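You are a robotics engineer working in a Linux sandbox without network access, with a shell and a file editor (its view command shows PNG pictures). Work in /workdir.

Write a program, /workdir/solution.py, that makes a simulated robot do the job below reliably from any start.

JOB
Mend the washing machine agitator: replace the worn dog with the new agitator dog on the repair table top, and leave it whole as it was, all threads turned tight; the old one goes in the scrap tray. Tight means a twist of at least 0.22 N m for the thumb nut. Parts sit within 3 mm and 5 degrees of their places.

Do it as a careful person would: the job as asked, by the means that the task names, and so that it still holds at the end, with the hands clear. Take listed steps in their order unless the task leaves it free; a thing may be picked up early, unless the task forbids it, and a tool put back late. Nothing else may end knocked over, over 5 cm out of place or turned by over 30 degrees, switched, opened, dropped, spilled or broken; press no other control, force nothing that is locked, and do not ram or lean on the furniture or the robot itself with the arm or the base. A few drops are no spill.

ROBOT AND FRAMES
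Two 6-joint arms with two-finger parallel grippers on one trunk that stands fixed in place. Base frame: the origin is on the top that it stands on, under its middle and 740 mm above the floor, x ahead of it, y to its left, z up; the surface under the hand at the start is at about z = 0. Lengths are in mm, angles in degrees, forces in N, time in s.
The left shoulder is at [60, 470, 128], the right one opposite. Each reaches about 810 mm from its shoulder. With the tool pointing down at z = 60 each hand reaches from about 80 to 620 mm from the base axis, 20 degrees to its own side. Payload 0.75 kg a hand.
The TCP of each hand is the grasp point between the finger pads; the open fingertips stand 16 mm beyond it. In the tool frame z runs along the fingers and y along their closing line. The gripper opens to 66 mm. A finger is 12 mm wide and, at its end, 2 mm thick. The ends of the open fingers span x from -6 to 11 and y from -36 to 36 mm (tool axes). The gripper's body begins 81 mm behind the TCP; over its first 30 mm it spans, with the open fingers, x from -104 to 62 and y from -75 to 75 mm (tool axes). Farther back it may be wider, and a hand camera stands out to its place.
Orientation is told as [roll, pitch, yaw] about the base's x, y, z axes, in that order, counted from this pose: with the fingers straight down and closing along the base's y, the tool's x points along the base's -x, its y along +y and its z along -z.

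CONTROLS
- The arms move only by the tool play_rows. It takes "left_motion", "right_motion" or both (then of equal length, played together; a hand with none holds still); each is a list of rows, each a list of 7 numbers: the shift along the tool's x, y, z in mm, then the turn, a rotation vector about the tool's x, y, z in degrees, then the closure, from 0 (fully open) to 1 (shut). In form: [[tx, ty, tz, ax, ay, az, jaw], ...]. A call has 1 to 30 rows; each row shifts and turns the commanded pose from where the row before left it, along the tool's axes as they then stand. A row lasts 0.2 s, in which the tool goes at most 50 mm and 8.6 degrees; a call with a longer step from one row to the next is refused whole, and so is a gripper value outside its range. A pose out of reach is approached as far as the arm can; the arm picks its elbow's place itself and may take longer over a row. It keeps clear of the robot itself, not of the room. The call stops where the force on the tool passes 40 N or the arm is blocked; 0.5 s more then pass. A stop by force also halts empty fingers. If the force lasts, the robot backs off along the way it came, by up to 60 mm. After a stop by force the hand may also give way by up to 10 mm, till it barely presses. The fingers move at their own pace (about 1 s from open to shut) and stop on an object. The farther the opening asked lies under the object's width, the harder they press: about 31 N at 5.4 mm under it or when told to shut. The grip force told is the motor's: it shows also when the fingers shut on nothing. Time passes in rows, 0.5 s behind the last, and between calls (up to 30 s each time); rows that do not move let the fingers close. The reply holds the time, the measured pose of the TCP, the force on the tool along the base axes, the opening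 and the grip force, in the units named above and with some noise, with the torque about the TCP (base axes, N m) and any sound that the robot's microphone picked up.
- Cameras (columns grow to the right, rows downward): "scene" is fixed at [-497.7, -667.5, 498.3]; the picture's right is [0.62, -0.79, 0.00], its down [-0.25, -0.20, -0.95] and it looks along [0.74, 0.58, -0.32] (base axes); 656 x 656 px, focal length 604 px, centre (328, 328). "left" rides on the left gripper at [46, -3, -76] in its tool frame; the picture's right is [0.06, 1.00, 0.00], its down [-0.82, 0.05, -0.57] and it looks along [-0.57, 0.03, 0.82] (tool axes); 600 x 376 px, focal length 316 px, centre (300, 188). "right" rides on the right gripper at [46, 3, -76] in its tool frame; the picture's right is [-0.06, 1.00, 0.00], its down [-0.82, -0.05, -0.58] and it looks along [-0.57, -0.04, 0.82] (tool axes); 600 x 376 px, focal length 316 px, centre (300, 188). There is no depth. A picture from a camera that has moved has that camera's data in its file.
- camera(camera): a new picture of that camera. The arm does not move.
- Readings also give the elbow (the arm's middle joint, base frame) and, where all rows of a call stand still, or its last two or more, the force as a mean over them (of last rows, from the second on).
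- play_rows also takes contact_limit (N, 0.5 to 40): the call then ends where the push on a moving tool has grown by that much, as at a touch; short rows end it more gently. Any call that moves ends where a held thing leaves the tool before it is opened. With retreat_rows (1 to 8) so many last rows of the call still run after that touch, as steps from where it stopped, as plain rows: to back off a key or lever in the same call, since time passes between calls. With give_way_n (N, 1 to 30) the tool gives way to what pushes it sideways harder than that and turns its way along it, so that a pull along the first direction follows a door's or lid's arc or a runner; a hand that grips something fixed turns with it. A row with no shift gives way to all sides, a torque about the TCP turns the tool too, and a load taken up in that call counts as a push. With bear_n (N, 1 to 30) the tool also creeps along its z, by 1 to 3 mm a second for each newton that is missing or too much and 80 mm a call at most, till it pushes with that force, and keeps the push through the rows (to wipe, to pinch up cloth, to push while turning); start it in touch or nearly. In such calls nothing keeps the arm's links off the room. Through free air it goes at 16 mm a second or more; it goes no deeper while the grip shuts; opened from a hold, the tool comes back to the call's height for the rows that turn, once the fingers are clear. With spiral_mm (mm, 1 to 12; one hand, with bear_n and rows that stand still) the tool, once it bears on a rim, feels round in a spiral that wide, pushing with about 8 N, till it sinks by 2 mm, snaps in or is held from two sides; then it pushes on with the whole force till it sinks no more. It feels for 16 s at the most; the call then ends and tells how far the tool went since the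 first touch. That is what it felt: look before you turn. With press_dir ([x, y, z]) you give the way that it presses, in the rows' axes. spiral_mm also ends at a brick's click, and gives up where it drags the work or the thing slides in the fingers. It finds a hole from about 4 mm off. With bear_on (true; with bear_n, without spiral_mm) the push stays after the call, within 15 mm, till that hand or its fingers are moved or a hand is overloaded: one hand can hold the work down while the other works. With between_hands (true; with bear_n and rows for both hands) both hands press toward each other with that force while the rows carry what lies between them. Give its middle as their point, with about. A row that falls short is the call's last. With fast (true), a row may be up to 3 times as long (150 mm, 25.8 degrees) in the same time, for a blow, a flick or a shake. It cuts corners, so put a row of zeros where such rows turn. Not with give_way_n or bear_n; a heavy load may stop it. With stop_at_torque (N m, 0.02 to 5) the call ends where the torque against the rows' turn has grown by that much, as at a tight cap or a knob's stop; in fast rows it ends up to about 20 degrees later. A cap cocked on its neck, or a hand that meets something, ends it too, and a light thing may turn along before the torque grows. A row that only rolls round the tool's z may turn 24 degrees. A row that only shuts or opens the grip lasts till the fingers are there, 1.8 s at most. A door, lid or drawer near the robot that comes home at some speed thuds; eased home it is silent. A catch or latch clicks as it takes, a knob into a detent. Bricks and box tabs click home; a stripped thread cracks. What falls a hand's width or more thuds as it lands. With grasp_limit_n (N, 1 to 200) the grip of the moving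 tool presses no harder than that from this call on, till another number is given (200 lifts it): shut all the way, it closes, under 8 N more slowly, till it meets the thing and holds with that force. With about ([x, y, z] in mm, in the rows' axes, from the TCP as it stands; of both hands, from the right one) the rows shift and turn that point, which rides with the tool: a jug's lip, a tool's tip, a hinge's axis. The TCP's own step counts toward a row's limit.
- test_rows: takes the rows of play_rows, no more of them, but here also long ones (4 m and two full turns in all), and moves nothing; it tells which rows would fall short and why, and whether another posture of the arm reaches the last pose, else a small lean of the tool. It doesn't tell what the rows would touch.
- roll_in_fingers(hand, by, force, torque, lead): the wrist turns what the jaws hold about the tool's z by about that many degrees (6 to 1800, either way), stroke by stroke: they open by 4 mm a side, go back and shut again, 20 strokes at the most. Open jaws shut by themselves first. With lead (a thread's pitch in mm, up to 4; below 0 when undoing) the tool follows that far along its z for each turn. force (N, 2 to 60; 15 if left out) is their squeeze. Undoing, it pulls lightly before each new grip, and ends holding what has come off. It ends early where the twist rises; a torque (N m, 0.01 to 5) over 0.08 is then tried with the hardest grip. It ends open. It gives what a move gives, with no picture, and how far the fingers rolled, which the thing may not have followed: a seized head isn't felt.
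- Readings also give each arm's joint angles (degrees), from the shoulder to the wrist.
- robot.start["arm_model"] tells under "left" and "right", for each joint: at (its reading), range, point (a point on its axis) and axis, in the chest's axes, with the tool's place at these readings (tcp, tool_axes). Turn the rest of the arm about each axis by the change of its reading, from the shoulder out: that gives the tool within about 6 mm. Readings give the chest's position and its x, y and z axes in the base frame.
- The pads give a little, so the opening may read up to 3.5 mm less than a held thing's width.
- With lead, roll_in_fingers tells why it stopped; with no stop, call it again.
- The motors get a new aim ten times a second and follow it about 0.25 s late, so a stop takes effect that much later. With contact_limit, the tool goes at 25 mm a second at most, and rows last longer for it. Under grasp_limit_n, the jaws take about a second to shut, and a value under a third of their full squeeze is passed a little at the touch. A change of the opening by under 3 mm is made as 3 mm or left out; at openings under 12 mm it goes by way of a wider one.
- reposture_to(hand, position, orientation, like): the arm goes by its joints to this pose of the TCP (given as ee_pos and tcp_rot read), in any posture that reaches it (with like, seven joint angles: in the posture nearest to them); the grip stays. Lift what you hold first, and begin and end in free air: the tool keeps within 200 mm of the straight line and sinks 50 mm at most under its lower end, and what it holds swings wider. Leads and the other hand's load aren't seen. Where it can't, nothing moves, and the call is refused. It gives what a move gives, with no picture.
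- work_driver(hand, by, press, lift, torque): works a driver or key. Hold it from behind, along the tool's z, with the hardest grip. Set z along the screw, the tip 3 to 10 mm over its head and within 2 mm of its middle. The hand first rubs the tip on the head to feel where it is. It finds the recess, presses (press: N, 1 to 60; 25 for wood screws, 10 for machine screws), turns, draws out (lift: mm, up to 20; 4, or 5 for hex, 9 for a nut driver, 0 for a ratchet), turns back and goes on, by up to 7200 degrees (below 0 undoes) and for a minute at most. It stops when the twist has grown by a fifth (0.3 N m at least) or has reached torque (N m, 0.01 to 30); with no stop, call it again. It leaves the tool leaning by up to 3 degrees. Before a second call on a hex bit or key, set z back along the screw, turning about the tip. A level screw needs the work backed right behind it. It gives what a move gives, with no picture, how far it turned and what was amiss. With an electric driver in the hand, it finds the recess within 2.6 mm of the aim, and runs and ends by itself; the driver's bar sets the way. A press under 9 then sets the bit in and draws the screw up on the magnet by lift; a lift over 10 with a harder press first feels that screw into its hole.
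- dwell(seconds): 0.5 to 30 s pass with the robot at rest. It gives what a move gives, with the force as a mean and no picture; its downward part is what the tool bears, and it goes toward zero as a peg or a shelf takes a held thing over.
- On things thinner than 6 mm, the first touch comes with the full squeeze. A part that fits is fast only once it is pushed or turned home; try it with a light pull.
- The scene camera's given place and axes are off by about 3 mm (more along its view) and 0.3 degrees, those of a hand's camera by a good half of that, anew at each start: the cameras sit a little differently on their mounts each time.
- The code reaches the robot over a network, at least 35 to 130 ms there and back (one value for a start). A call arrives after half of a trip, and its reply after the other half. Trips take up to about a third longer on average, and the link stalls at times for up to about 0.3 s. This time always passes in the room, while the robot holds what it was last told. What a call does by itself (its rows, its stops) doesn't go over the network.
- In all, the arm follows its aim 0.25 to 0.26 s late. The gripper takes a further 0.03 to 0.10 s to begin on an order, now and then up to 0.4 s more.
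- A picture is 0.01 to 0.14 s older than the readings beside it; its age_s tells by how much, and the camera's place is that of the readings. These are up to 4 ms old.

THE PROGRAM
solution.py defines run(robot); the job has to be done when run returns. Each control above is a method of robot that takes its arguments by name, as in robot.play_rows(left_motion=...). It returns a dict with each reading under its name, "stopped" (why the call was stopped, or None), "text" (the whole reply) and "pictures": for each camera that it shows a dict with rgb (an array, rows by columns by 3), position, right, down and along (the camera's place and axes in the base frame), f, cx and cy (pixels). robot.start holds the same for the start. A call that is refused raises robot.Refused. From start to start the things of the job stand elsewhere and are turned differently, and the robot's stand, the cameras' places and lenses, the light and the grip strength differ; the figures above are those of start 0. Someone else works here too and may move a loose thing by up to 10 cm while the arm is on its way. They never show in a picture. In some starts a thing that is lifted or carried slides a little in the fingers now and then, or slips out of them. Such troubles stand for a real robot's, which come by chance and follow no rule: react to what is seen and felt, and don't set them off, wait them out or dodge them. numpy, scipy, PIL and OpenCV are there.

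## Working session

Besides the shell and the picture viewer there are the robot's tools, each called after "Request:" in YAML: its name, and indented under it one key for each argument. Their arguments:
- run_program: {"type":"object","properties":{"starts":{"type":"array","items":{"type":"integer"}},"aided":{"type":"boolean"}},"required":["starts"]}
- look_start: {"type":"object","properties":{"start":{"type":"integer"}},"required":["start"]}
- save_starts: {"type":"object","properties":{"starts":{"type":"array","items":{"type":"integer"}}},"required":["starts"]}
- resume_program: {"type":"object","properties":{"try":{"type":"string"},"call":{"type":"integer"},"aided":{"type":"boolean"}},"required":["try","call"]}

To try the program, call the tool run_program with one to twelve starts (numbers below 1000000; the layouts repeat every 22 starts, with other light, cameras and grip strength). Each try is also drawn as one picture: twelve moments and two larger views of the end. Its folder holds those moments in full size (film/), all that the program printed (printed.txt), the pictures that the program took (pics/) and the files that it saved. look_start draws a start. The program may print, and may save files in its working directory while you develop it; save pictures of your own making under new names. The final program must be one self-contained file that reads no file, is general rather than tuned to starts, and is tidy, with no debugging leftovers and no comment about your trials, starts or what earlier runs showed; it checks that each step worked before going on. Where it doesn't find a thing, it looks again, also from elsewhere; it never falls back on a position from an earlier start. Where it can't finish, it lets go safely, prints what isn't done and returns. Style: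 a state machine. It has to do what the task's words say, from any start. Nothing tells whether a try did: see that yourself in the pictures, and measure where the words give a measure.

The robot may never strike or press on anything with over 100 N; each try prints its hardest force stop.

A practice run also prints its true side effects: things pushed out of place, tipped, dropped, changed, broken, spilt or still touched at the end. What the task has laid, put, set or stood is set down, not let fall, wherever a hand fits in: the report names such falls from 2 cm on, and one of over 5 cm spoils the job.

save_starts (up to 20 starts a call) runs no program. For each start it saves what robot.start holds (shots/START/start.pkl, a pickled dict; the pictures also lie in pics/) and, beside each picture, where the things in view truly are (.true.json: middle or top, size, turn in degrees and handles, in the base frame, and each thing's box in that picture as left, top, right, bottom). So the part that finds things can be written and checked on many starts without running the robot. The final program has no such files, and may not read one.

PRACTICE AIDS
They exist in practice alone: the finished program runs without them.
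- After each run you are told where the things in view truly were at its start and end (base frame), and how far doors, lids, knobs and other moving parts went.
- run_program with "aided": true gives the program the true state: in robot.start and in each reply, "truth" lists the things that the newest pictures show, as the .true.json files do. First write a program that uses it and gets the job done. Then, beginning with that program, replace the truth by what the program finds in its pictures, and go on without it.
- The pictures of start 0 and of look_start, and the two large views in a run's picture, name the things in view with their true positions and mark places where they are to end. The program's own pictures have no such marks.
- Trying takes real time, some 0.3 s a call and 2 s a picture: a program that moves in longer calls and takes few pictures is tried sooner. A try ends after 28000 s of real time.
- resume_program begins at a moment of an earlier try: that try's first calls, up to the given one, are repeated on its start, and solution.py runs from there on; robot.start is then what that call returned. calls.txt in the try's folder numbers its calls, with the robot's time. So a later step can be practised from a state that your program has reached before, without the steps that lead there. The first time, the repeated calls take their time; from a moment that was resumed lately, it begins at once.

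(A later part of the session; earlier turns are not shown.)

```bash
cd /workdir; cat src/f_*.py src/g_*.py
```

```text
# ---------------------------------------------------------------- calibration

Sighting = collections.namedtuple('Sighting', 'arm joints seen stand weight')
LIKELY_ERRORS = np.array([1, 1, 1, 3, 1.5, 2.5, 1.5, 1.5, 3, 0.2, 0.2, 0.2])


class Calibration:
    """Learns the errors of joints and cameras from pictures of the agitator, which stands upright on the table."""

    def __init__(self, arms):
        self.arms = arms
        self.stands, self.sightings = [], []

    def add(self, view, shape):
        """Takes in a picture of the shape at its latest stand; tells whether it showed the shape well."""
        view.place()
        stand, slack = self.stands[-1], (80, 80, 40, 5, 5, 1)
        if len(view.edges(shape, stand)[0]) < 250:
            return False
        far = stand
        for across, up, tilts, blur in ((span(80, 10), span(25, 25), span(6, 6), 5),
                                        (span(14, 7), span(24, 12), span(6, 3), 3),
                                        (span(6, 3), span(10, 5), span(3, 1.5), 1.5)):
            steps = lattice(across, across, up, tilts, tilts, [0])
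            steps[:, :3] += np.cross([0, 0, 150], np.radians(steps[:, 3:]))
            far = view.search(shape, far, steps, blur)
        near = view.search(shape, stand, shifts(6, 1.5, 6, 2), 1)
        fit = max((view.refine(shape, guess, stand, slack, windows=(5, 4, 3, 3, 2, 1.5, 1.5))
                   for guess in (far, near)), key=lambda fit: fit.edges)
        if fit.edges < 0.58 or not fit.good:
            return False
        blur = 0.3 + 0.4 * view.grain(shape, stand)
        doubt = inv(fit.information[:5, :5] + np.eye(5) / 900) * 4 + np.diag([blur, blur, blur, 0.15, 0.15]) ** 2
        self.sightings.append(Sighting(view.arm, view.joints, inv(view.pose) @ fit.pose, len(self.stands) - 1,
                                       np.linalg.cholesky(inv(doubt)).T))
        self.solve()
        return True

    def misses(self, unknowns):
        stands, misses = unknowns[24:].reshape(-1, 2), []
        for arm, errors in zip(self.arms, unknowns[:24].reshape(2, 12)):
            arm.errors = errors
            misses.append(errors / LIKELY_ERRORS)
            own = [sighting[1:] for sighting in self.sightings if sighting.arm is arm]
            if own:
                joints, seen, stand, weights = map(np.array, zip(*own))
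                poses = arm.tool(joints) @ arm.eye @ seen
                miss = np.c_[poses[:, :2, 3] - stands[stand], poses[:, 2, 3], np.degrees(poses[:, 1::-1, 2]) * [-1, 1]]
                misses.append((weights @ miss[..., None]).ravel())
        return np.concatenate(misses)

    def solve(self):
        unknowns = np.concatenate([arm.errors for arm in self.arms] + [stand[:2, 3] for stand in self.stands])
        for loss in ('soft_l1', 'cauchy'):
            unknowns = least_squares(self.misses, unknowns, loss=loss, f_scale=2.5, max_nfev=25).x
        self.misses(unknowns)
        self.stands = [upright(*place) for place in unknowns[24:].reshape(-1, 2)]
# ---------------------------------------------------------------- the things on the table

CLEAR_OF_STUD = 222.  # the height of a part's bottom when it is lifted off the agitator
HOVER = 35.  # how far above its aim a hand pauses to look
LEANS = (0, -15, 15, -30, 30, -42, 42, -52, 52)
TABLE = lattice(np.arange(-60, 600, 20), span(700, 20), [0])


class Thing:
    """Its shape is what a camera sees, its bulk what an arm keeps away from. It has a pose while it is known to
    stand on the table. It is sought at each of the yaws, then fitted by each of its sides, give or take twirl."""

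    sides = (0,)

    def __init__(self, name, shape, bulk, radius, yaws=(0,), twirl=0.):
        self.name, self.shape, self.bulk, self.radius, self.yaws, self.twirl = name, shape, bulk, radius, yaws, twirl
        self.pose = None


class Part(Thing):
    """The fingers open to opening, take it at the height grip and then read width. On the agitator its bottom lies
    at the height seat, and it meets nothing above the height gate."""

    def __init__(self, name, shape, radius, height, grip, width, opening, seat, gate):
        super().__init__(name, shape, Shape(rings=[(0, radius, 0, height)]), radius)
        self.grip, self.width, self.opening, self.seat, self.gate = grip, width, opening, shift(z=seat), gate
        self.hull = np.vstack([[0, 0, 0], circle(radius, 0, 30)[::2, :3], circle(radius, 0.7 * height, 30)[::2, :3]])
        self.grasps = np.arange(0, 360, 30)
        self.seated_holds = self.holds(self.grasps)

    def holds(self, yaws, leans=(0,)):
        """Its poses in the frame of a tool that grips it at these yaws and leans."""
        yaw, lean = lattice(yaws, leans).T
        return inv(shift(z=self.grip - 9) @ turn(2, yaw) @ turn(1, lean) @ DOWN @ shift(z=-9))


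class Dog(Part):
    """In its pocket it is held upright with the camera outside, or leaning out with the camera inside."""

    def __init__(self, name, shape):
        super().__init__(name, shape, radius=12, height=22, grip=25, width=17.3, opening=32, seat=112, gate=121)
        self.sides = self.grasps = np.arange(0, 360, 90)
        self.seat, self.twirl = POCKETS[0], 45
        self.seated_holds = np.vstack([self.holds([180]), self.holds([0], [30])])


class Agitator:
    """The base, turned as its carrier is, with the parts that are on it."""

    name, radius, yaws, sides = 'agitator', 110, (0,), (0,)

    def __init__(self, *parts):
        self.parts, self.pose = list(parts), None

    def has(self, name):
        return any(part.name == name for part in self.parts)

    def without(self, *left_out):
        """What shows of it; the sleeve hides carrier and dogs, and the cup the nut."""
        hidden = ['new dog', 'worn dog'] * self.has('sleeve') + ['nut'] * self.has('cup')
        shown = [part.shape.at(part.seat) for part in self.parts if part not in left_out and part.name not in hidden]
        return sum(shown, BASE + (STUD if self.has('sleeve') else CARRIER))

    @property
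    def shape(self):
        return self.without()

    @property
    def bulk(self):
        return Shape(rings=[(0, 110, 0, 22), (0, 88, 0, 42), (0, 62, 0, 156), (0, 44, 0, 210 + 24 * self.has('cup'))])

    @property
    def twirl(self):
        return 0 if self.has('sleeve') else 8


Move = collections.namedtuple('Move', 'effort arm hold goal')


class Room:
    """What is known of the things on the table, and where that lets the arms go."""

    def __init__(self):
        self.cup = Part('cup', CUP, radius=42, height=73, grip=71, width=28, opening=54, seat=161, gate=185)
        self.nut = Part('nut', NUT, radius=17, height=18, grip=20, width=32.5, opening=48, seat=176, gate=213)
        self.retainer = Part('retainer', RETAINER, radius=45, height=20, grip=24, width=38.4, opening=54, seat=156,
                             gate=213)
        self.sleeve = Part('sleeve', SLEEVE, radius=62, height=96, grip=99, width=46.2, opening=66, seat=60, gate=140)
        self.worn_dog, self.new_dog = Dog('worn dog', WORN_DOG), Dog('new dog', NEW_DOG)
        self.agitator = Agitator(self.worn_dog, self.sleeve, self.retainer, self.nut, self.cup)
        self.tray = Thing('scrap tray', TRAY, block((-65, 65), (-50, 50), 0, 22), 65, np.arange(0, 180, 30), 23)
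        self.leaflet = Thing('leaflet', LEAFLET, LEAFLET, 210, span(30, 10) - 90, 8)
        self.clutter = TABLE[:1]  # the points of the table that were not seen to be bare

    def note_clutter(self, views):
        bare = np.max([view.sample(view.tone(WOOD), view.pixels(TABLE)[None])[0] for view in views], 0) > 0.1
        self.clutter = TABLE[~bare & (apart(shift(*TABLE.T), self.agitator.pose) > 150)]

    def standing(self, *ignored):
        things = (self.agitator, self.tray, self.leaflet, self.cup, self.nut, self.retainer, self.sleeve,
                  self.worn_dog, self.new_dog)
        return [thing for thing in things if thing.pose is not None and thing not in ignored]

    def place_of(self, part):
        return self.agitator.pose @ part.seat if part in self.agitator.parts else part.pose

    def blockers(self, view, *ignored):
        """The shapes that may hide something from the view, with their poses."""
        load = [(view.arm.load.shape, view.tool @ view.arm.hold)] if view.arm.load else []
        return FIXTURES + load + [(thing.shape, thing.pose) for thing in self.standing(*ignored)]

    def distance(self, points, *ignored):
        bulks = FIXTURES + [(thing.bulk, thing.pose) for thing in self.standing(*ignored)]
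        return np.min([bulk.distance(carry(inv(pose), points)) for bulk, pose in bulks], 0)

    def clearance(self, arm, joints, gap, *ignored, load=None, low=0.):
        """How near each posture comes to anything. For the fingers' ends the table counts as lower by low."""
        middles, radii = arm.balls(joints, gap, load)
        table = middles[..., 2] + np.where(radii < 15, low, 5)
        return (np.minimum(self.distance(middles, *ignored), table) - radii).min(-1)

    def effort(self, arm, tools, gap, *ignored):
        """How awkward each pose of the tool is; infinite where the arm cannot take it."""
        joints = arm.solve(tools)
        leeway = arm.leeway(joints)
        room = np.zeros(leeway.shape)
        room[leeway > 0] = self.clearance(arm, joints[leeway > 0], gap, *ignored, low=40)
        effort = (3 * ramp(leeway, 14, 0) ** 2 + 10 * ramp(room, 45, 5) ** 2 + abs(joints[..., 5]) / 600
                  + (180 - tilt_of(tools)) / 20)
        return np.where(room > 5, effort, np.inf)

    @staticmethod
    def hover(pose, hold):
        """Where the tool waits above a pose of a part: on the agitator, clear of the stud."""
        height = pose[..., 2, 3]
        return shift(z=np.maximum(HOVER, (CLEAR_OF_STUD - height) * (height > 45))) @ pose @ inv(hold)

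    def handling(self, arm, part, poses, holds, *ignored):
        """For each pose of the part and each hold, the effort of taking it up or setting it down there."""
        poses = poses[:, None]
        return np.maximum(*(self.effort(arm, tools, part.opening, part, *ignored)
                            for tools in (poses @ inv(holds), self.hover(poses, holds))))

    def spots(self, part, step=25):
        """Bare places on the table for the part, and how cramped each is."""
        places = lattice(np.arange(40, 520, step), span(610, step), [0])
        room = np.minimum(self.distance(places, part), cKDTree(self.clutter).query(places)[0]) - part.radius
        poses = shift(*places[room > 16].T)[:, None] @ turn(2, np.arange(0, 360, 60))
        return poses.reshape(-1, 4, 4), np.repeat(4 * ramp(room[room > 16], 70, 16) ** 2, 6)

    def plan(self, arms, part, goals, costs=0., within=None):
        """The next move that brings the part to one of the goals within the tray or the agitator, or on the table;
        where no hand can do it in one, a move to a spot on the way. A hand that holds the part goes on with it."""
        on_stud, moves, ways = part in self.agitator.parts and part is not self.cup, [], []
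        for arm in arms:
            if arm.load is part:
                holds, take = arm.hold[None], np.zeros(1)
            elif any(other.load is part for other in arms):
                continue
            else:
                holds = part.seated_holds if on_stud else part.holds(part.grasps, LEANS)
                take = self.handling(arm, part, self.place_of(part)[None], holds, self.support(part))[0]
            holds, take = holds[take < np.inf], take[take < np.inf]
            if len(holds):
                ways.append((arm, holds, take))
                effort = take + self.finish(arm, part, goals, holds, within) + np.reshape(costs, (-1, 1))
                moves.append(cheapest(effort, arm, holds, goals))
        if within and all(move.effort > 9 for move in moves):
            spots, onward = self.spots(part, 45)
            every = part.holds(part.grasps, span(30, 30))
            onward = onward + apart(spots, goals[0]) / 200
            onward = onward + np.min([(self.handling(arm, part, spots, every)
                                       + self.finish(arm, part, goals, every, within).min(0)).min(1)
                                      for arm in arms], 0)
            spots, onward = spots[onward < np.inf], onward[onward < np.inf]
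            for arm, holds, take in ways:
                effort = take + self.handling(arm, part, spots, holds) + onward[:, None] + 5
                moves.append(cheapest(effort, arm, holds, spots))
        return best_of(moves, f'no hand can bring the {part.name} to its place')

    def support(self, part):
        """What the part stands in."""
        if part in self.agitator.parts:
            return self.agitator
        return self.tray if apart(part.pose, self.tray.pose) < 50 else None

    def finish(self, arm, part, goals, holds, within):
        """The effort of each goal with each hold; on the agitator only holds like the part's seated ones will do."""
        effort = self.handling(arm, part, goals, holds, within)
        if within is self.agitator:
            axes = np.einsum('hij,sij->hs', holds[:, :3, :3], part.seated_holds[:, :3, :3])
            effort[:, axes.max(1) < 1 + 2 * np.cos(np.radians(14))] = np.inf
        return effort

    def seating(self, arm, part):
        """The easiest way for the arm to hold the part on its seat."""
        goals = (self.agitator.pose @ part.seat)[None]
        effort = self.handling(arm, part, goals, part.seated_holds, self.agitator)
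        return best_of([cheapest(effort, arm, part.seated_holds, goals)], f'no hand can reach the {part.name}')

    def hauling(self, arms, part, goal):
        """The best way to slide the agitator by the part straight to the goal."""
        start, moves = self.agitator.pose, []
        poses = nudge(start, np.linspace(0, 1, 7)[:, None] * offset(goal, start) * [1, 1, 0, 0, 0, 0])
        room = self.distance(poses[:, :3, 3], self.agitator) - self.agitator.radius
        holds = part.holds(np.arange(0, 360, 15), span(40, 10))
        for arm in arms:
            effort = self.handling(arm, part, poses @ part.seat, holds, self.agitator).max(0, keepdims=True)
            cramped = 6 * ramp(room[1:].min(), 60, 10) ** 2 if room.min() > min(12, room[0] - 1) else np.inf
            moves.append(cheapest(effort + cramped, arm, holds, poses[-1:]))
        return best_of(moves, 'no hand can slide the agitator')

    def workplace(self, arms):
        """The arm that is to work on the agitator, where that should stand for it, and where its parts will wait."""
        home, options = self.agitator.pose, []
        for arm in arms:
            poses = nudge(home, shifts(280, 10))
            poses = poses[self.distance(poses[:, :3, 3], self.agitator) > self.agitator.radius + 16]
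            effort = self.handling(arm, self.sleeve, poses @ self.sleeve.seat, self.sleeve.holds(span(120, 120)),
                                   self.agitator).min(1) + apart(poses, home) / 70 + (apart(poses, home) > 0)
            poses, effort = poses[effort < np.inf], effort[effort < np.inf]
            # All round the stud the hand must have room, and but for the wrist's roll reach the pockets.
            pockets = turn(2, np.arange(0, 360, 30)) @ POCKETS[0] @ inv(self.worn_dog.seated_holds[0])
            joints = arm.solve(poses[:, None] @ pockets)
            leeway = arm.leeway(joints * [1, 1, 1, 1, 1, 0]).min(1)
            room = self.clearance(arm, joints, self.nut.opening, self.agitator).min(1)
            effort += 4 * ramp(leeway, 8, 0) ** 2 + 6 * ramp(room, 45, 10) ** 2
            options += [(effort[i], arm, poses[i]) for i in np.flatnonzero((leeway > 1) & (room > 10))]
        tried, plans = [], []
        for effort, arm, pose in sorted(options, key=lambda option: option[0]):
            if len(plans) < 4 and len(tried) < 20 and all(apart(pose, other) > 35 for other in tried):
                tried.append(pose)
                with contextlib.suppress(Blocked):
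                    effort += sum(self.hauling(arms, part, pose).effort for part in (self.nut, self.cup)) / 2
                    carrying, berths = self.rehearse(arms, arm, pose)
                    plans.append((effort + carrying / 3, arm, pose, berths))
        if not plans:
            raise Failure('there is no place where a hand can work on the agitator')
        return min(plans, key=lambda plan: plan[0])[1:]

    def rehearse(self, arms, worker, pose):
        """The effort of all the carrying if the agitator stood at the pose, and the parts' berths. The biggest part
        chooses first; the middle of the table stays free for passing things from hand to hand. The cup comes off
        before the agitator is slid, so it must wait out of the way."""
        room, effort, berths = copy.deepcopy(self), 0., {}
        track = np.linspace(self.agitator.pose, pose, 8)
        for part in (room.sleeve, room.retainer, room.nut, room.cup):
            room.agitator.pose = track[0 if part is room.cup else -1]
            spots, costs = room.spots(part)
            costs += (3 * ramp(abs(spots[:, 1, 3]), 240, 80) + 4 * ramp(apart(spots, room.new_dog.pose), 170, 70)
                      + apart(spots, pose) / 300)
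            if part is room.cup:
                costs += np.minimum(room.handling(worker, part, spots, part.seated_holds[::3]).min(1), 10)
                costs[apart(spots[:, None], track).min(1) < room.agitator.radius + part.radius + 25] = np.inf
            move = room.plan(arms if part is room.cup else [worker], part, spots[costs < np.inf], costs[costs < np.inf])
            room.agitator.parts.remove(part)
            part.pose, berths[part.name], effort = move.goal, move.goal, effort + move.effort
        room.agitator.pose = pose
        effort += room.plan(arms, room.worn_dog, *room.scrap(), room.tray).effort
        return effort + room.plan(arms, room.new_dog, pose @ POCKETS, 0, room.agitator).effort, berths

    def seek(self, thing, shape, views):
        """All places for the thing, and how well the colours there agree with the shape's in the views."""
        step = np.clip(thing.radius / 4, 8, 20)
        places = lattice(np.arange(-60, 600, step), span(700, step), [0])
        places = places[self.distance(places, thing) > 0]
        middles, scores = places + [0, 0, shape.skin[:, 2].mean()], np.zeros((len(places), len(thing.yaws)))
        poses = shift(*places.T)[:, None] @ turn(2, thing.yaws)
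        for view in views:
            eye = view.pose[:3, 3]
            behind = eye + (middles - eye) * eye[2] / (eye[2] - middles[:, 2:])
            seen = view.open_to(behind, shift(), self.blockers(view, thing))
            seen &= norm(view.pixels(middles) - view.centre, axis=1) < 450
            scores[seen] += view.colour(shape, poses[seen].reshape(-1, 4, 4)).clip(0).reshape(-1, len(thing.yaws))
        return poses.reshape(-1, 4, 4), scores.ravel()

    def scrap(self):
        places = lattice([-20, 0, 20], [0], [4], np.arange(0, 360, 30))
        return self.tray.pose @ upright(*places.T), abs(places[:, 0]) / 20

    def vantage(self, arm, thing, point, distances, tried, lowest=110., aim=17.):
        """The effort and pose of the tool for a good look at the point, unlike those from the postures tried."""
        yaw, lean, distance = lattice(np.arange(0, 360, 20), span(45, 15), distances).T
        sight = arm.eye[:3, 3] + distance[:, None] * turn(1, -aim)[:3, 2]
        tools = shift(*point) @ turn(2, yaw) @ turn(1, lean) @ DOWN @ shift(*-sight.T)
        joints, eyes = arm.solve(tools), (tools @ arm.eye)[:, None, :3, 3]
        effort = self.effort(arm, tools, WIDEST) + distance / 100 + 5 * ramp(abs(joints[:, 3]), 35, 60)
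        effort += 10 * (self.distance(point + (eyes - point) * np.linspace(0.1, 1, 16)[:, None], thing).min(1) < 5)
        for other in tried:
            effort += 8 * ramp(norm((joints - other) * [1, 1, 1, 1.5, 1.5, 0.5], axis=1), 80, 0)
        effort = np.where((tools[:, 2, 3] > lowest) & (effort < np.inf), effort, np.inf)
        return effort.min(), tools[effort.argmin()]

    def route(self, arm, goal):
        """The legs of a way to the goal: straight there if that is clear, else up or in, across, and down."""
        def detours(pose):
            out = pose[:2, 3] - arm.shoulder[:2, 3]
            straight = shift(*pose[:3, 3]) @ turn(2, yaw_of(pose)) @ DOWN
            for height, radius in lattice([0, 160, 270, 340, 400], [900, 420, 320, 220]):
                step = [*out * (min(radius / norm(out), 1) - 1), max(height - pose[2, 3], 0)]
                if any(step):
                    yield shift(*step) @ (pose if radius > 500 else straight)

        def safety(legs):
            path = np.vstack([arm.joints, *legs])
            if arm.leeway(path).min() < min(0, *arm.leeway(path[[0, -1]]) - 0.5):
                return -np.inf
            path = np.linspace(path[:-1], path[1:], 2).reshape(-1, 6)
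            path = np.vstack([path, (path[:len(path) // 2] + path[len(path) // 2:]) / 2])
            places = arm.tool(path)[:, :3, 3]
            ends = np.minimum(*(norm(places - pose[:3, 3], axis=1) for pose in (start, goal)))
            room = self.clearance(arm, path, arm.gap, load=arm.load)
            return min((room + np.maximum(28 - 0.15 * ends, 0)).min(), 30)

        start = arm.pose
        if safety([arm.arc(start, goal)]) >= 30:
            return [arm.arc(start, goal)]
        ups = [(start, [])] + [(via, [arm.line(start, via)]) for via in detours(start)]
        downs = [(goal, [])] + [(via, [arm.line(via, goal)]) for via in detours(goal)]
        ups, downs = ([(via, legs) for via, legs in ends if not legs or arm.leeway(legs[0]).min() > -1]
                      for ends in (ups, downs))
        ways = sorted((up + [arm.arc(top, far)] + down for top, up in ups for far, down in downs),
                      key=lambda legs: sum(map(len, legs)) + 2 * len(legs))
        best = (12, None)
        for legs in ways:
            best = max(best, (safety(legs), legs), key=lambda way: way[0])
            if best[0] >= 30:
                break
        if not best[1]:
            raise Blocked(f'there is no clear way for the {arm.side} arm')
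        return best[1]


def cheapest(efforts, arm, holds, goals):
    """The move of least effort, from a table of goals by holds."""
    if not efforts.size:
        return Move(np.inf, arm, None, None)
    goal, hold = np.unravel_index(efforts.argmin(), efforts.shape)
    return Move(efforts[goal, hold], arm, holds[hold], goals[goal])


def best_of(moves, trouble):
    if all(move.effort == np.inf for move in moves):
        raise Blocked(trouble)
    return min(moves, key=lambda move: move.effort)
```

```bash
cd /workdir; cat src/h_*.py src/i_*.py
```

```text
# ---------------------------------------------------------------- moving about and looking

class Scout:
    """Finds the things and keeps track of them. Only one arm at a time is away from its rest."""

    def __init__(self, robot):
        self.arms = [Arm(robot, side) for side in ('left', 'right')]
        self.room = Room()
        self.agitator = self.room.agitator
        self.calibration = Calibration(self.arms)

    def fly(self, arm, goal):
        for leg in self.room.route(arm, goal):
            arm.follow(leg)

    def rest(self, arm):
        goal = upright(260, 470 * arm.sign, 360) @ DOWN
        if norm(offset(arm.pose, goal)[:3]) > 50:
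            self.fly(arm, goal)

    def travel(self, arm, goal):
        for other in self.arms:
            if other is not arm:
                self.rest(other)
        self.fly(arm, goal)

    def sweep(self, arm):
        """Looks all round from high up, and learns the table's colour."""
        views = []
        for yaw in arm.sign * np.arange(105, -196, -60):
            self.travel(arm, upright(245, 250 * arm.sign, 350, yaw) @ shift(-80) @ DOWN)
            views.append(arm.look())
        near = TABLE[(abs(TABLE[:, 0] - 220) < 230) & (abs(TABLE[:, 1]) < 550)]
        hues = np.vstack([view.sample(view.hues(), view.pixels(near)[None])[0][view.shows(near, ())] for view in views])
        hues = hues[hues[:, 2] > np.median(hues[:, 2]) - 0.7]
        arm.wood = np.median(hues[hues[:, 0] > np.percentile(hues[:, 0], 40)], 0).astype(np.float32)
        return views

    def guess(self, thing, shape, views):
        poses, scores = self.room.seek(thing, shape, views)
        thing.pose = poses[scores.argmax()]

    def learn(self, views):
        """Calibrates on the views that show most of the agitator first; those that fail get a second turn."""
        shape, stand = self.agitator.shape, self.calibration.stands[-1]
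        views = sorted(views, key=lambda view: -len(view.edges(shape, stand)[0]))
        for _ in range(min(len(views), 2)):
            views = [view for view in views if not self.calibration.add(view, shape)]
        self.agitator.pose = self.calibration.stands[-1]
        return len(views)

    def circle_agitator(self, arm, count, lowest):
        """Calibrates the arm on count views of the agitator from postures as unlike as may be."""
        views = []
        while count:
            if len(views) == 10:
                raise Failure(f'the {arm.side} camera cannot make out the agitator')
            middle, tried = self.agitator.pose[:3, 3] + [0, 0, 130], [view.joints for view in views]
            self.travel(arm, self.room.vantage(arm, self.agitator, middle, (250, 320, 410, 530, 680), tried, lowest)[1])
            views.append(arm.look())
            count -= not self.learn(views[-1:])
        return views

    def look_at(self, thing, point, distance, views):
        """A view of the point, by the hand that is best placed, unlike the earlier views."""
        lowest = 320 if thing in (self.agitator, self.room.leaflet) else 140
        options = []
        for arm in self.arms:
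            tried = [view.joints for view in views if view.arm is arm]
            options.append((*self.room.vantage(arm, thing, point, distance * np.array([1, 1.3, 1.7, 2.2]), tried,
                                               lowest), arm))
        effort, pose, arm = min(options, key=lambda option: option[0])
        if effort == np.inf:
            return None
        self.travel(arm, pose)
        return arm.look()

    def sight(self, view, thing, guess, reach):
        """Takes the thing's pose from the view; tells whether the view showed it within reach of the guess."""
        blockers = self.room.blockers(view, thing)
        fits = [view.find(thing.shape, guess @ turn(2, side), reach, thing.twirl, blockers) for side in thing.sides]
        fit = max(fits, key=lambda fit: fit.edges + fit.colour / 4)
        if fit.good:
            thing.pose = upright(*fit.pose[:3, 3], yaw_of(fit.pose))
        return fit.good

    def inspect(self, arm, thing):
        """Measures the thing afresh from where the arm stands."""
        view = arm.look()
        if not self.sight(view, thing, thing.pose, 10):
            raise Lost(thing, 'is not where it was')
        return view

    def locate(self, thing, earlier=()):
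        """Finds the thing by its colours, and makes sure by a close look. As long as it does not show, the hands
        look at what they have not seen of the table, nearest first to where it was."""
        origin = upright(250, 0) if thing.pose is None else thing.pose
        middle, views, refuted = thing.shape.skin[:, :3].mean(0), [], []
        unseen = TABLE[np.argsort(apart(shift(*TABLE.T), origin))]
        unseen = unseen[self.room.distance(unseen, thing) > 15]

        def likeliest():
            poses, scores = self.room.seek(thing, thing.shape, [*earlier, *views])
            scores *= sum(apart(poses, pose) < 30 for pose in refuted) < 2
            return poses[scores.argmax()] if scores.max() > 0.2 else None

        guess = likeliest() if earlier else origin
        while len(views) < 14 and len(unseen):
            if guess is None:
                view = self.look_at(thing, unseen[0], 350, views)
                unseen = unseen[norm(unseen - unseen[0], axis=1) > 60]
            else:
                view = self.look_at(thing, carry(guess, middle[None])[0], 150 + 1.5 * thing.radius, views)
                refuted.append(guess)
            if view:
                views.append(view)
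                unseen = unseen[~view.shows(unseen, self.room.blockers(view, thing))]
                if guess is not None and self.sight(view, thing, guess, 12 + thing.radius / 2):
                    return views
            guess = likeliest()
        raise Failure(f'the {thing.name} cannot be found')

    def gauge(self, view, part):
        """How far the part lies above its place on the agitator, or None if it is not there."""
        place, blockers = self.agitator.pose @ part.seat, [(self.agitator.without(part), self.agitator.pose)]
        pose = view.search(part.shape, place, shifts(0, 1, 9, 0.25), 0.5, blockers)
        fit = view.refine(part.shape, pose, pose, (1, 1, 0.3, 1, 1, 0.1 + part.twirl / 15), blockers)
        return pose[2, 3] - place[2, 3] if fit.good else None

    def behold(self, arm):
        """Measures how the load lies in the fingers."""
        view, part = arm.look(), arm.load
        expected = view.tool @ arm.hold
        poses = view.tool @ twist(lattice(span(6, 1), span(1, 1), span(8, 1), [0], span(12, 4), [0])) @ arm.hold
        pose = poses[view.scores(part.shape, poses, expected, 1).argmax()]
        fit = view.refine(part.shape, pose, expected, (3, 1, 1.5, 0.5, 1.5, 0.1 + part.twirl / 45), axes=view.tool)
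        if not fit.good:
            raise Lost(part, 'lies askew in the fingers')
        arm.hold = inv(view.tool) @ fit.pose
# ---------------------------------------------------------------- handling the parts

PITCH = 1.25  # of the stud's thread
NUT_DOWN, NUT_LOOSE = 176., 183.  # the height of the nut when it is tight, and when it lies on the thread's end
PROBES = 1.3 * np.array([(0, 0), (1, 0), (-1, 0), (0, 1), (0, -1), (1, 1), (-1, -1), (1, -1), (-1, 1), (2, 0), (-2, 0)])


class Fitter(Scout):
    """Takes parts up, carries them, and sets them down or in."""

    def holder(self, part):
        return self.agitator if part in self.agitator.parts else part

    def approach(self, part, plan):
        """Takes hold of the part as the plan says. The plan is made anew till a look from above bears it out."""
        for _ in range(4):
            move, place = plan(), self.room.place_of(part)
            move.arm.grip(part.opening)
            self.travel(move.arm, self.room.hover(place, move.hold))
            self.inspect(move.arm, self.holder(part))
            if abs(offset(self.room.place_of(part), place)).max() < 8:
                break
        arm, grasp = move.arm, self.room.place_of(part) @ inv(move.hold)
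        arm.go(shift(z=28) @ grasp)
        arm.settle(shift(z=28) @ grasp, 1.5, 3)
        if arm.lower(grasp, 7) > 5:
            raise Lost(self.holder(part), 'stops the open fingers')
        self.inspect(arm, self.holder(part))
        self.clasp(arm, part, move.hold)
        return arm

    def clasp(self, arm, part, hold):
        place = self.room.place_of(part)
        if abs(offset(place @ inv(hold), arm.pose)).max() > 12:
            raise Lost(self.holder(part), 'has moved')
        arm.settle(place @ inv(hold), 0.7)
        arm.grip(0)
        if abs(arm.gap - part.width) > 5:
            raise Lost(part, 'was missed by the fingers')
        arm.load, arm.hold = part, shift(*(inv(arm.pose) @ place - hold)[:3, 3] * [1, 0, 1]) @ hold

    def lift(self, arm):
        """Draws the gripped part up, slowly at first; tells whether it came loose."""
        part = arm.load
        goal = self.room.hover(arm.pose @ arm.hold, arm.hold)
        if not arm.pull(10 if part is self.room.cup else 7):
            return False
        if part in self.agitator.parts:
            self.agitator.parts.remove(part)
        part.pose = None
        arm.go(shift(z=8) @ arm.pose, 3, touching=True)
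        arm.go(goal, 12)
        self.behold(arm)
        return True

    def take(self, part, plan):
        arm = self.approach(part, plan)
        if not self.lift(arm):
            raise Lost(part, 'is stuck')
        return arm

    def release(self, arm):
        """Opens the fingers without a jerk and takes them straight up."""
        part, goal = arm.load, self.room.hover(arm.pose @ arm.hold, arm.hold)
        arm.relax()
        arm.grip(part.opening)
        arm.go(goal, 12)

    def set_down(self, arm, place):
        part = arm.load
        self.travel(arm, self.room.hover(place, arm.hold))
        self.behold(arm)
        goal = place @ inv(arm.hold)
        arm.go(shift(z=12) @ goal)
        if arm.lower(shift(z=-10) @ goal, 3) > 17:
            raise Blocked(f'the {part.name} meets something above the table')
        part.pose = upright(*(arm.pose @ arm.hold)[:3, 3], yaw_of(arm.pose @ arm.hold))
        self.release(arm)
        self.inspect(arm, part)

    def put_aside(self, arm, berth):
        """Sets the load down on a free spot near the berth."""
        spots, cramped = self.room.spots(arm.load)
        self.set_down(arm, self.room.plan([arm], arm.load, spots, cramped / 4 + apart(spots, berth) / 20).goal)

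    def fetch(self, part, goals, within):
        """Gets the part into a hand that can bring it to one of the goals, passing it by the table if need be."""
        def plan():
            return self.room.plan(self.arms, part, *goals(), within)

        for _ in range(4):
            if not any(arm.load for arm in self.arms):
                self.take(part, plan)
            move = plan()
            if apart(move.goal, within.pose) < 40:
                return move.arm
            self.set_down(move.arm, move.goal)
        raise Failure(f'the {part.name} cannot be brought to the {within.name}')

    def insert(self, arm, part, high):
        """Lowers the part onto the agitator till it rests at most high above its seat; where it meets a rim, it is
        tried again a little to the side."""
        self.travel(arm, self.room.hover(self.agitator.pose @ part.seat, arm.hold))
        for x, y in PROBES:
            self.behold(arm)
            goal = self.agitator.pose @ part.seat @ inv(arm.hold) @ shift(x, y)
            gate = shift(z=part.gate - part.seat[2, 3]) @ goal
            arm.go(gate, 12)
            arm.settle(gate, 0.5, 6)
            height = arm.lower(shift(z=-8) @ goal, 2.5 if part.radius < 40 else 3.5) - 8
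            if height < -4:
                raise Lost(self.agitator, f'is not under the {part.name}')
            if height < high:
                self.agitator.parts.append(part)
                return height
            arm.go(shift(z=gate[2, 3] - arm.pose[2, 3]) @ arm.pose, 6)
        raise Lost(self.agitator, f'does not take the {part.name}')

    def press_cup(self, arm):
        """Pushes the gripped cup down, ever harder, till it snaps home."""
        start = arm.pose
        arm.heard.clear()
        for depth in range(3, 31, 3):
            arm.follow(arm.solve(shift(z=-depth) @ start)[None], touching=True)
            if 'snap' in arm.heard or arm.lift > 27:
                return

    def slide(self, part, goal):
        """Slides the whole agitator along the table by the part. The hand trails, so it aims beyond the goal."""
        for _ in range(5):
            if apart(self.agitator.pose, goal) < 5:
                return
            for arm in self.arms:
                arm.heard.clear()
            arm = self.approach(part, lambda: self.room.hauling(self.arms, part, goal))
            end = shift(*offset(goal, self.agitator.pose)[:2]) @ arm.pose
            start, aim = arm.pose, shift(z=-1.5) @ end
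            try:
                for _ in range(4):
                    arm.go(aim, 8, touching=True)
                    if apart(arm.pose, end) < 1:
                        break
                    aim = shift(*offset(end, arm.pose)[:2] * 0.8) @ aim
            finally:
                self.agitator.pose = shift(*offset(arm.pose, start)[:2]) @ self.agitator.pose
            if 'pop' in arm.heard:
                arm.relax()
                self.press_cup(arm)
            self.release(arm)
            self.inspect(arm, self.agitator)
        raise Failure('the agitator does not slide into place')

    def nut_hold(self, arm, roll):
        """The move by which the arm holds the nut on the stud with its wrist at that roll."""
        nut = self.room.nut
        holds = nut.holds(np.arange(0, 360, 5))
        rolls = arm.solve(self.agitator.pose @ nut.seat @ inv(holds))[:, 5]
        return cheapest(abs(rolls - roll)[None], arm, holds, [None])

    def regrip_nut(self, arm, roll):
        """Lets the nut go, rolls the wrist, and takes the nut again where it is seen; tells its height."""
        nut = self.room.nut
        arm.relax()
        arm.grip(nut.opening)
        arm.spin(roll - arm.joints[5])
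        height = self.gauge(self.inspect(arm, self.agitator), nut)
        if height is None:
            raise Lost(nut, 'is not seen on the stud')
        nut.seat = shift(z=height) @ nut.seat
        self.clasp(arm, nut, nut.holds([yaw_of(arm.pose) - yaw_of(self.agitator.pose)])[0])
        return nut.seat[2, 3]

    def turn_nut(self, arm, angle, press, **options):
        """Turns the gripped nut, bearing on it by press; tells whether a stop ended that."""
        nut, roll = self.room.nut, arm.joints[5]
        arm.go(shift(z=-press) @ arm.pose, touching=True)
        stopped = arm.spin(angle, angle * PITCH / 360, **options)
        nut.seat = shift(z=max(nut.seat[2, 3] - (arm.joints[5] - roll) * PITCH / 360, NUT_DOWN))
        return stopped

    def free(self, arm):
        """Leaves the hand open and clear of everything; a loose part in it is set down."""
        part = arm.load
        if part and arm.gap < part.width - 6:
            arm.load = None
            if part not in self.agitator.parts:
                part.pose = upright(*arm.pose[:2, 3])
        elif part in self.agitator.parts:
            self.release(arm)
        if not arm.load and arm.gap < 60:
            arm.grip(arm.gap + 12)
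        floor = CLEAR_OF_STUD if apart(arm.pose, self.agitator.pose) < 110 else HOVER
        drop = floor + (arm.load.grip if arm.load else 40) - arm.pose[2, 3]
        if drop > 0:
            arm.rise(drop, 10)
        if arm.load:
            self.put_aside(arm, arm.pose)
```

```bash
cd /workdir; cat src/j_*.py tools/hooks.py tools/mk.sh
```

```text
# ---------------------------------------------------------------- the job

class State(enum.Enum):
    CALIBRATE = 'find the agitator'
    SURVEY = 'find the other things on the table'
    CUP_OFF = 'take off the cup'
    SLIDE_OUT = 'slide the agitator to where a hand can work on it'
    NUT_OFF = 'unscrew the nut'
    RETAINER_OFF = 'take off the retainer'
    SLEEVE_OFF = 'take off the sleeve'
    DOG_OUT = 'put the worn dog in the scrap tray'
    DOG_IN = 'set in the new dog'
    SLEEVE_ON = 'put on the sleeve'
    RETAINER_ON = 'put on the retainer'
    NUT_ON = 'screw the nut tight'
    CUP_ON = 'press on the cup'
    SLIDE_BACK = 'slide the agitator back'
    DONE = 'take the hands clear'


class Job(Fitter):
    """The state machine. After a mishap the things are found again, and the same state is entered afresh."""

    def __init__(self, robot):
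        super().__init__(robot)
        self.state, self.views = State.CALIBRATE, []
        self.worker = self.home = self.workplace = self.berths = None
        room = self.room
        self.machine = {  # state: what it does, and the next state
            State.CALIBRATE: (self.calibrate, State.SURVEY),
            State.SURVEY: (self.survey, State.CUP_OFF),
            State.CUP_OFF: (lambda: self.take_off(room.cup), State.SLIDE_OUT),
            State.SLIDE_OUT: (self.slide_out, State.NUT_OFF),
            State.NUT_OFF: (self.unscrew, State.RETAINER_OFF),
            State.RETAINER_OFF: (lambda: self.take_off(room.retainer), State.SLEEVE_OFF),
            State.SLEEVE_OFF: (lambda: self.take_off(room.sleeve), State.DOG_OUT),
            State.DOG_OUT: (self.scrap_dog, State.DOG_IN),
            State.DOG_IN: (lambda: self.put_on(room.new_dog), State.SLEEVE_ON),
            State.SLEEVE_ON: (lambda: self.put_on(room.sleeve), State.RETAINER_ON),
            State.RETAINER_ON: (lambda: self.put_on(room.retainer), State.NUT_ON),
            State.NUT_ON: (self.screw_on, State.CUP_ON),
            State.CUP_ON: (self.press_on, State.SLIDE_BACK),
            State.SLIDE_BACK: (lambda: self.slide(room.cup, self.home), State.DONE)}

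    def run(self):
        mishap, mishaps = None, collections.Counter()
        while self.state is not State.DONE and mishaps[self.state] < 6:
            action, following = self.machine[self.state]
            try:
                if mishap:
                    self.recover(mishap)
                action()
                self.state, mishap = following, None
            except (Failure, self.arms[0].robot.Refused) as trouble:
                print(f'While trying to {self.state.value}: {trouble}.')
                mishap = trouble
                mishaps[self.state] += 1
        self.withdraw()
        undone = [state.value for state in list(State)[list(State).index(self.state):-1]]
        print('Not done: ' + '; '.join(undone) + '.' if undone else 'The agitator is mended.')

    def withdraw(self):
        for step, arm in itertools.product((self.free, self.rest), self.arms):
            with contextlib.suppress(Failure, arm.robot.Refused):
                step(arm)

    def recover(self, mishap):
        if not self.worker:
            return
        for arm in self.arms:
            self.free(arm)
        thing = mishap.thing if isinstance(mishap, Lost) else self.agitator
        if isinstance(thing, Part) and apart(self.room.place_of(thing), self.agitator.pose) < 45:
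            if thing in self.agitator.parts:
                self.agitator.parts.remove(thing)
            thing.pose = None
            if self.gauge(self.locate(self.agitator)[-1], thing) is not None:
                self.agitator.parts.append(thing)
                return
            thing.pose = self.agitator.pose
        self.locate(thing)

    def calibrate(self):
        views = [view for arm in self.arms for view in self.sweep(arm)]
        self.guess(self.agitator, CUP.at(self.room.cup.seat), views)
        self.calibration.stands.append(self.agitator.pose)
        self.learn(views)
        for view in views:
            view.place()
        self.guess(self.room.leaflet, LEAFLET, views)
        for arm in self.arms[::-1]:
            views += self.circle_agitator(arm, 4, 320)
        for view in views:
            view.place()
        self.views, self.home = views, self.agitator.pose

    def survey(self):
        room = self.room
        for thing in (room.leaflet, room.tray, room.new_dog):
            self.views += self.locate(thing, self.views)
        room.note_clutter(self.views)
        self.worker, self.workplace, self.berths = room.workplace(self.arms)
        self.views.clear()

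    def take_off(self, part):
        if part in self.agitator.parts:
            berth = self.berths[part.name]
            self.put_aside(self.take(part, lambda: self.room.plan(self.arms, part, berth[None])), berth)

    def slide_out(self):
        """The hand that is to work there is calibrated once more, in the postures of that work."""
        arm, nut, home = self.worker, self.room.nut, self.calibration.stands[0]
        self.slide(nut, self.workplace)
        self.calibration.stands.append(upright(*self.agitator.pose[:2, 3]))
        arm.grip(WIDEST)
        self.circle_agitator(arm, 2, 260)
        for roll in (-140, -50, 50, 140):
            self.travel(arm, shift(z=90) @ self.agitator.pose @ nut.seat @ inv(self.nut_hold(arm, roll).hold))
            self.learn([arm.look()])
        self.home = shift(*offset(self.calibration.stands[0], home)[:2]) @ self.home

    def unscrew(self):
        """Near the thread's end, a light pull after each stroke tells whether the nut has come off."""
        arm, nut = self.worker, self.room.nut
        if nut not in self.agitator.parts:
            return
        self.approach(nut, lambda: self.nut_hold(arm, 150))
        for stroke in range(14):
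            self.turn_nut(arm, -150 - arm.joints[5], 0 if stroke else 4)
            if (nut.seat[2, 3] > NUT_LOOSE - 0.3 or stroke > 7) and self.lift(arm):
                self.put_aside(arm, self.berths[nut.name])
                return
            self.regrip_nut(arm, 150)
        raise Failure('the nut does not come off')

    def find_worn_dog(self):
        """Turns the model of the carrier till the worn dog lies in its first pocket; the round parts are to come
        back as they stood. The new dog is to be held as the worn one is."""
        arm, room, agitator = self.worker, self.room, self.agitator
        self.travel(arm, shift(z=60) @ agitator.pose @ shift(z=NUT_DOWN) @ inv(self.nut_hold(arm, 0).hold))
        arm.grip(WIDEST)
        view = arm.look()
        agitator.pose = view.search(agitator.shape, agitator.pose, shifts(3, 1.5), 1.5, yaws=np.arange(0, 90, 3))
        colours = [view.colour(WORN_DOG, pose[None], pose)[0] - view.colour(NEW_DOG, pose[None], pose)[0]
                   for pose in agitator.pose @ POCKETS]
        agitator.pose = agitator.pose @ turn(2, 90 * np.argmax(colours))
        if not self.sight(view, agitator, agitator.pose, 6) or self.gauge(view, room.worn_dog) is None:
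            raise Lost(agitator, 'does not show its worn dog')
        for part in (room.sleeve, room.retainer, room.cup):
            part.seat = upright(0, 0, part.seat[2, 3], -yaw_of(agitator.pose))
        room.new_dog.seated_holds = room.seating(arm, room.worn_dog).hold[None]

    def scrap_dog(self):
        room, dog = self.room, self.room.worn_dog
        if dog in self.agitator.parts:
            self.find_worn_dog()
        while room.support(dog) is not room.tray:
            arm = self.fetch(dog, room.scrap, room.tray)
            self.travel(arm, shift(z=55) @ room.hover(room.plan([arm], dog, *room.scrap(), room.tray).goal, arm.hold))
            self.inspect(arm, room.tray)
            self.set_down(arm, room.plan([arm], dog, *room.scrap(), room.tray).goal)

    def bring(self, part):
        """Measures the agitator while the hand is empty, then fetches the part."""
        arm = self.worker
        tool = self.agitator.pose @ part.seat @ inv(self.room.seating(arm, part).hold)
        self.travel(arm, shift(z=245 - tool[2, 3]) @ tool)
        self.inspect(arm, self.agitator)
        return self.fetch(part, lambda: ((self.agitator.pose @ part.seat)[None], 0), self.agitator)

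    def check_seat(self, arm, part, within):
        height = self.gauge(self.inspect(arm, self.agitator), part)
        if height is None or abs(height) > within:
            raise Lost(part, 'is not on its seat')

    def put_on(self, part):
        if part not in self.agitator.parts:
            arm = self.bring(part)
            self.insert(arm, part, 3)
            self.release(arm)
            self.check_seat(arm, part, 3)

    def screw_on(self):
        """When the nut is down the twist rises; the hand then bears on it, so that the base stays, and turns on."""
        arm, nut = self.worker, self.room.nut
        if nut in self.agitator.parts:
            self.approach(nut, lambda: self.nut_hold(arm, 0))
        else:
            nut.seat = shift(z=NUT_LOOSE)
            nut.seat = shift(z=NUT_LOOSE + self.insert(self.bring(nut), nut, 9))
        for _ in range(16):
            stopped = self.turn_nut(arm, 125 - arm.joints[5], 1.2, step=12, stop_at_torque=0.15)
            if stopped and nut.seat[2, 3] < NUT_DOWN + 2:
                self.turn_nut(arm, 35, 4, step=2.5)
                if arm.torque > 0.3:
                    self.release(arm)
                    self.check_seat(arm, nut, 2)
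                    return
            self.regrip_nut(arm, -160)
        raise Failure('the nut does not get tight')

    def press_on(self):
        cup = self.room.cup
        if cup in self.agitator.parts:
            arm = self.approach(cup, lambda: self.room.seating(self.worker, cup))
        else:
            arm = self.bring(cup)
            self.insert(arm, cup, 9)
        self.press_cup(arm)
        self.release(arm)
        self.check_seat(arm, cup, 3 if 'snap' in arm.heard else 0.8)


def run(robot):
    Job(robot).run()
import resource, pickle, time, os, traceback, sys
np.set_printoptions(precision=2, suppress=True, linewidth=200)
_S = dict(calls=0, t=0., truth={}, pics=0, depth=0, t0=time.time(), views=[], fit=None)
_out = open('out.txt', 'w'); os.makedirs('fits', exist_ok=True)
NAMES = {'agitator': 'agitator base', 'new dog': 'agitator dog', 'cup': 'softener cup', 'nut': 'thumb nut', 'retainer': 'retainer plate', 'sleeve': 'auger sleeve', 'scrap tray': 'scrap tray', 'leaflet': 'leaflet'}
def log(*a): print(f"[{_S['calls']} t{_S['t']:.0f} r{time.time()-_S['t0']:.0f}]" + ' ' * _S['depth'], *a, file=_out, flush=True)
def P(p): return 'None' if p is None else f"({p[0,3]:.1f},{p[1,3]:.1f},{p[2,3]:.1f}|{yaw_of(p):.1f},{min(tilt_of(p),180-tilt_of(p)):.1f})"
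def true_of(name):
    for k, o in _S['truth'].items():
        if 'centre' in o and (k == NAMES.get(name) or (name == 'worn dog' and 'worn' in k)): return f"T({o['centre'][0]:.0f},{o['centre'][1]:.0f},{o['foot_top_z'][0]:.0f}|{o['yaw']:.0f},{o['tilt']})"
    return ''
class Proxy:
    def __init__(s, r): s.r, s.start, s.Refused = r, r.start, r.Refused
    def __getattr__(s, n):
        def f(**k):
            r = getattr(s.r, n)(**k); _S['calls'] += 1; _S['t'] = r.get('t', _S['t'])
            if n == 'camera': _S['truth'] = {o['name']: o for o in r.get('truth') or []}; _S['pic'] = r['pictures'][k['camera']]
            for line in r['text'].split('\n'):
                if 'heard' in line or 'stopped' in line or 'reach' in line: log('>>', line[:200])
            return r
        return f
def wrap(cls, name, after=None):
    f = getattr(cls, name)
    def g(self, *a, **k):
        d = ' '.join(getattr(x, 'name', None) or getattr(x, 'side', None) or (P(x) if np.shape(x) == (4, 4) else f'{x:.1f}' if isinstance(x, (int, float)) else '') for x in a if not isinstance(x, (list, tuple)))
        if not after: log(name, d)
        _S['depth'] += 1
        try: r = f(self, *a, **k)
        finally: _S['depth'] -= 1
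        if after: log(name, d, '->', after(self, r, *a))
        return r
    setattr(cls, name, g)
def overlay(tag):
    if not _S['fit']: return ''
    v, shape, fit, blockers = _S['fit']; _S['fit'] = None; n = f"{v.number:03d}_{tag.replace(' ', '')}"
    im = cv2.resize(v.rgb, None, fx=2, fy=2, interpolation=cv2.INTER_CUBIC)
    if fit.pose is not None:
        for p in v.pixels(v.edges(shape, fit.pose, blockers)[0], fit.pose): cv2.circle(im, tuple(int(x) for x in np.round(((p + .5) * 2 - .5) * 16)), 12, (255, 0, 255), -1, cv2.LINE_AA, 4)
    im = np.ascontiguousarray(im[::-1, ::-1, ::-1]); cv2.putText(im, n, (6, 30), 0, 1, (0, 255, 0), 2); cv2.imwrite(f'fits/{n}.jpg', im)
    return f'#{v.number} e{fit.edges:.2f} c{fit.colour:.2f} all{_S.pop("all", "")}'
_refine = View.refine
def refine(self, shape, pose, expected, slack, blockers=(), *a, **k):
    fit = _refine(self, shape, pose, expected, slack, blockers, *a, **k); b = _S['fit']
    _S.setdefault('all', []).append(round(float(fit.edges), 2))
    if not b or b[0] is not self or fit.edges + fit.colour / 4 > b[2].edges + b[2].colour / 4: _S['fit'] = (self, shape, fit, blockers)
    return fit
View.refine = refine
_look = Arm.look
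def look(self):
    v = _look(self); v.number = len(_S['views']); pic = dict(_S['pic']); pic['rgb'] = cv2.imencode('.png', pic['rgb'])[1]
    _S['views'].append(dict(side=self.side, pic=pic, gap=self.gap, errors=self.errors.copy(), mount=self.mount, wood=self.wood, truth=_S['truth'], load=self.load and self.load.name, hold=self.hold, call=_S['calls'],
                            things={t.name: t.pose for t in JOB.room.standing()}, parts={p.name: p.seat for p in JOB.agitator.parts}))
    return v
Arm.look = look
wrap(Scout, 'sight', lambda s, r, v, t, *a: f"{r} {P(t.pose)} {true_of(t.name)} {overlay(t.name)}")
wrap(Scout, 'gauge', lambda s, r, v, t: f"{r if r is None else round(r, 2)} seat {t.seat[2,3]:.1f} {true_of(t.name)} {overlay('gauge' + t.name)}")
_behold = Scout.behold
def behold(self, arm):
    before = arm.hold
    try: _behold(self, arm)
    finally: log('behold', arm.load.name, 'change', offset(arm.hold, before), 'hold', arm.hold[:3, 3], P(arm.pose @ arm.hold), true_of(arm.load.name), overlay('held' + arm.load.name))
Scout.behold = behold
wrap(Calibration, 'add', lambda s, r, v, sh: f"{r} {v.arm.side} {P(s.stands[-1])} {true_of('agitator')} {overlay('cal')} " + (str(v.arm.errors[:9]) if r else ''))
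wrap(Scout, 'fly', lambda s, r, a, g: f"miss {offset(a.pose, g)[:3]} q {a.joints.round()}")
wrap(Arm, 'lower', lambda s, r, *a: f"{r:.1f} at {P(s.pose)} F {s.lift}")
wrap(Arm, 'settle', lambda s, r, g, *a: f"{offset(s.pose, g)}")
wrap(Arm, 'grip', lambda s, r, *a: f"{s.gap} {P(s.pose)}")
wrap(Fitter, 'turn_nut', lambda s, r, a, *k: f"{r} j6 {a.joints[5]:.0f} tq {a.torque} F {a.lift} {P(a.pose)} seat {s.room.nut.seat[2,3]:.1f}")
wrap(Fitter, 'press_cup', lambda s, r, a: f"F {a.lift} {P(a.pose @ a.hold)}")
wrap(Arm, 'pull', lambda s, r, *a: f"{r} F {s.lift} {P(s.pose)}")
wrap(Room, 'workplace', lambda s, r, *a: f"{r[0].side} {P(r[1])} " + ' '.join(k + P(v) for k, v in r[2].items()))
for _n in ('calibrate', 'survey', 'slide_out', 'take_off', 'unscrew', 'scrap_dog', 'put_on', 'screw_on', 'press_on', 'recover', 'withdraw'): wrap(Job, _n)
for _n in ('slide', 'insert', 'set_down', 'approach', 'lift', 'release'): wrap(Fitter, _n)
wrap(Scout, 'locate')
_print = print
def print(*a, **k):
    if 'file' not in k: log('!!', *a)
    _print(*a, **k)
def things(job):
    r = job.room
    return {t.name: t for t in (r.agitator, r.tray, r.leaflet, r.cup, r.nut, r.retainer, r.sleeve, r.worn_dog, r.new_dog)}
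def snapshot(job):
    d = dict(state=job.state.name, arms=[{k: (v and v.name if k == 'load' else v) for k, v in vars(a).items() if k != 'robot'} for a in job.arms],
             things={n: {k: v for k, v in vars(t).items() if k in ('pose', 'seat') or (k == 'seated_holds' and n == 'new dog')} for n, t in things(job).items()},
             parts=[p.name for p in job.agitator.parts], clutter=job.room.clutter, stands=job.calibration.stands,
             sightings=[(s.arm.side, *s[1:]) for s in job.calibration.sightings], worker=job.worker and job.worker.side,
             home=job.home, workplace=job.workplace, berths=job.berths, start={k: {a: b for a, b in v.items() if a != 'rgb'} for k, v in _S['start'].items()})
    pickle.dump(d, open(f"snap_{_S['calls']}_{job.state.name}.pkl", 'wb'))
def restore(robot, run, call):
    import glob
    d = pickle.load(open(glob.glob(f'/workdir/runs/{run}/snap_{call}_*.pkl')[0], 'rb'))
    robot.start = dict(robot.start, pictures=d['start']); job = Job(robot); T = things(job); A = {a.side: a for a in job.arms}
    for a, v in zip(job.arms, d['arms']): vars(a).update(v); a.load = T.get(v['load'])
    for n, v in d['things'].items(): vars(T[n]).update(v)
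    job.agitator.parts[:] = [T[n] for n in d['parts']]; job.room.clutter = d['clutter']; job.calibration.stands = d['stands']
    job.calibration.sightings = [Sighting(A[s[0]], *s[1:]) for s in d['sightings']]
    job.worker, job.home, job.workplace, job.berths, job.state = A.get(d['worker']), d['home'], d['workplace'], d['berths'], State[d['state']]
    _S['calls'] = call
    return job
RESUME = None; STOP = None
class Halt(BaseException): pass
def run(robot):
    global JOB
    try:
        robot = Proxy(robot)
        JOB = restore(robot, *RESUME) if RESUME else Job(robot); _S['start'] = robot.start['pictures']
        def entered(action):
            def f():
                log('STATE', JOB.state.name, f'cpu {time.process_time():.0f}', 'mem', resource.getrusage(0).ru_maxrss // 1024); snapshot(JOB)
                if JOB.state.name == STOP: raise Halt
                action()
            return f
        JOB.machine = {k: (entered(a), n) for k, (a, n) in JOB.machine.items()}
        JOB.run()
    except Halt: pass
    except Exception: log(traceback.format_exc()); _print(traceback.format_exc()[-600:])
    finally: log('end', f'cpu {time.process_time():.0f}', 'mem', resource.getrusage(0).ru_maxrss // 1024); pickle.dump(_S['views'], open('views.pkl', 'wb'))
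#!/bin/bash
# usage: mk.sh [extra files]
cd /workdir; python3 - "$@" <<'PY'
import glob,sys
parts=[open(f).read().strip('\n') for f in sorted(glob.glob('src/[a-z]_*.py'))+sys.argv[1:]]
open('solution.py','w').write('\n\n\n'.join(parts)+'\n')
PY
python3 -m py_compile solution.py && wc -l solution.py
```

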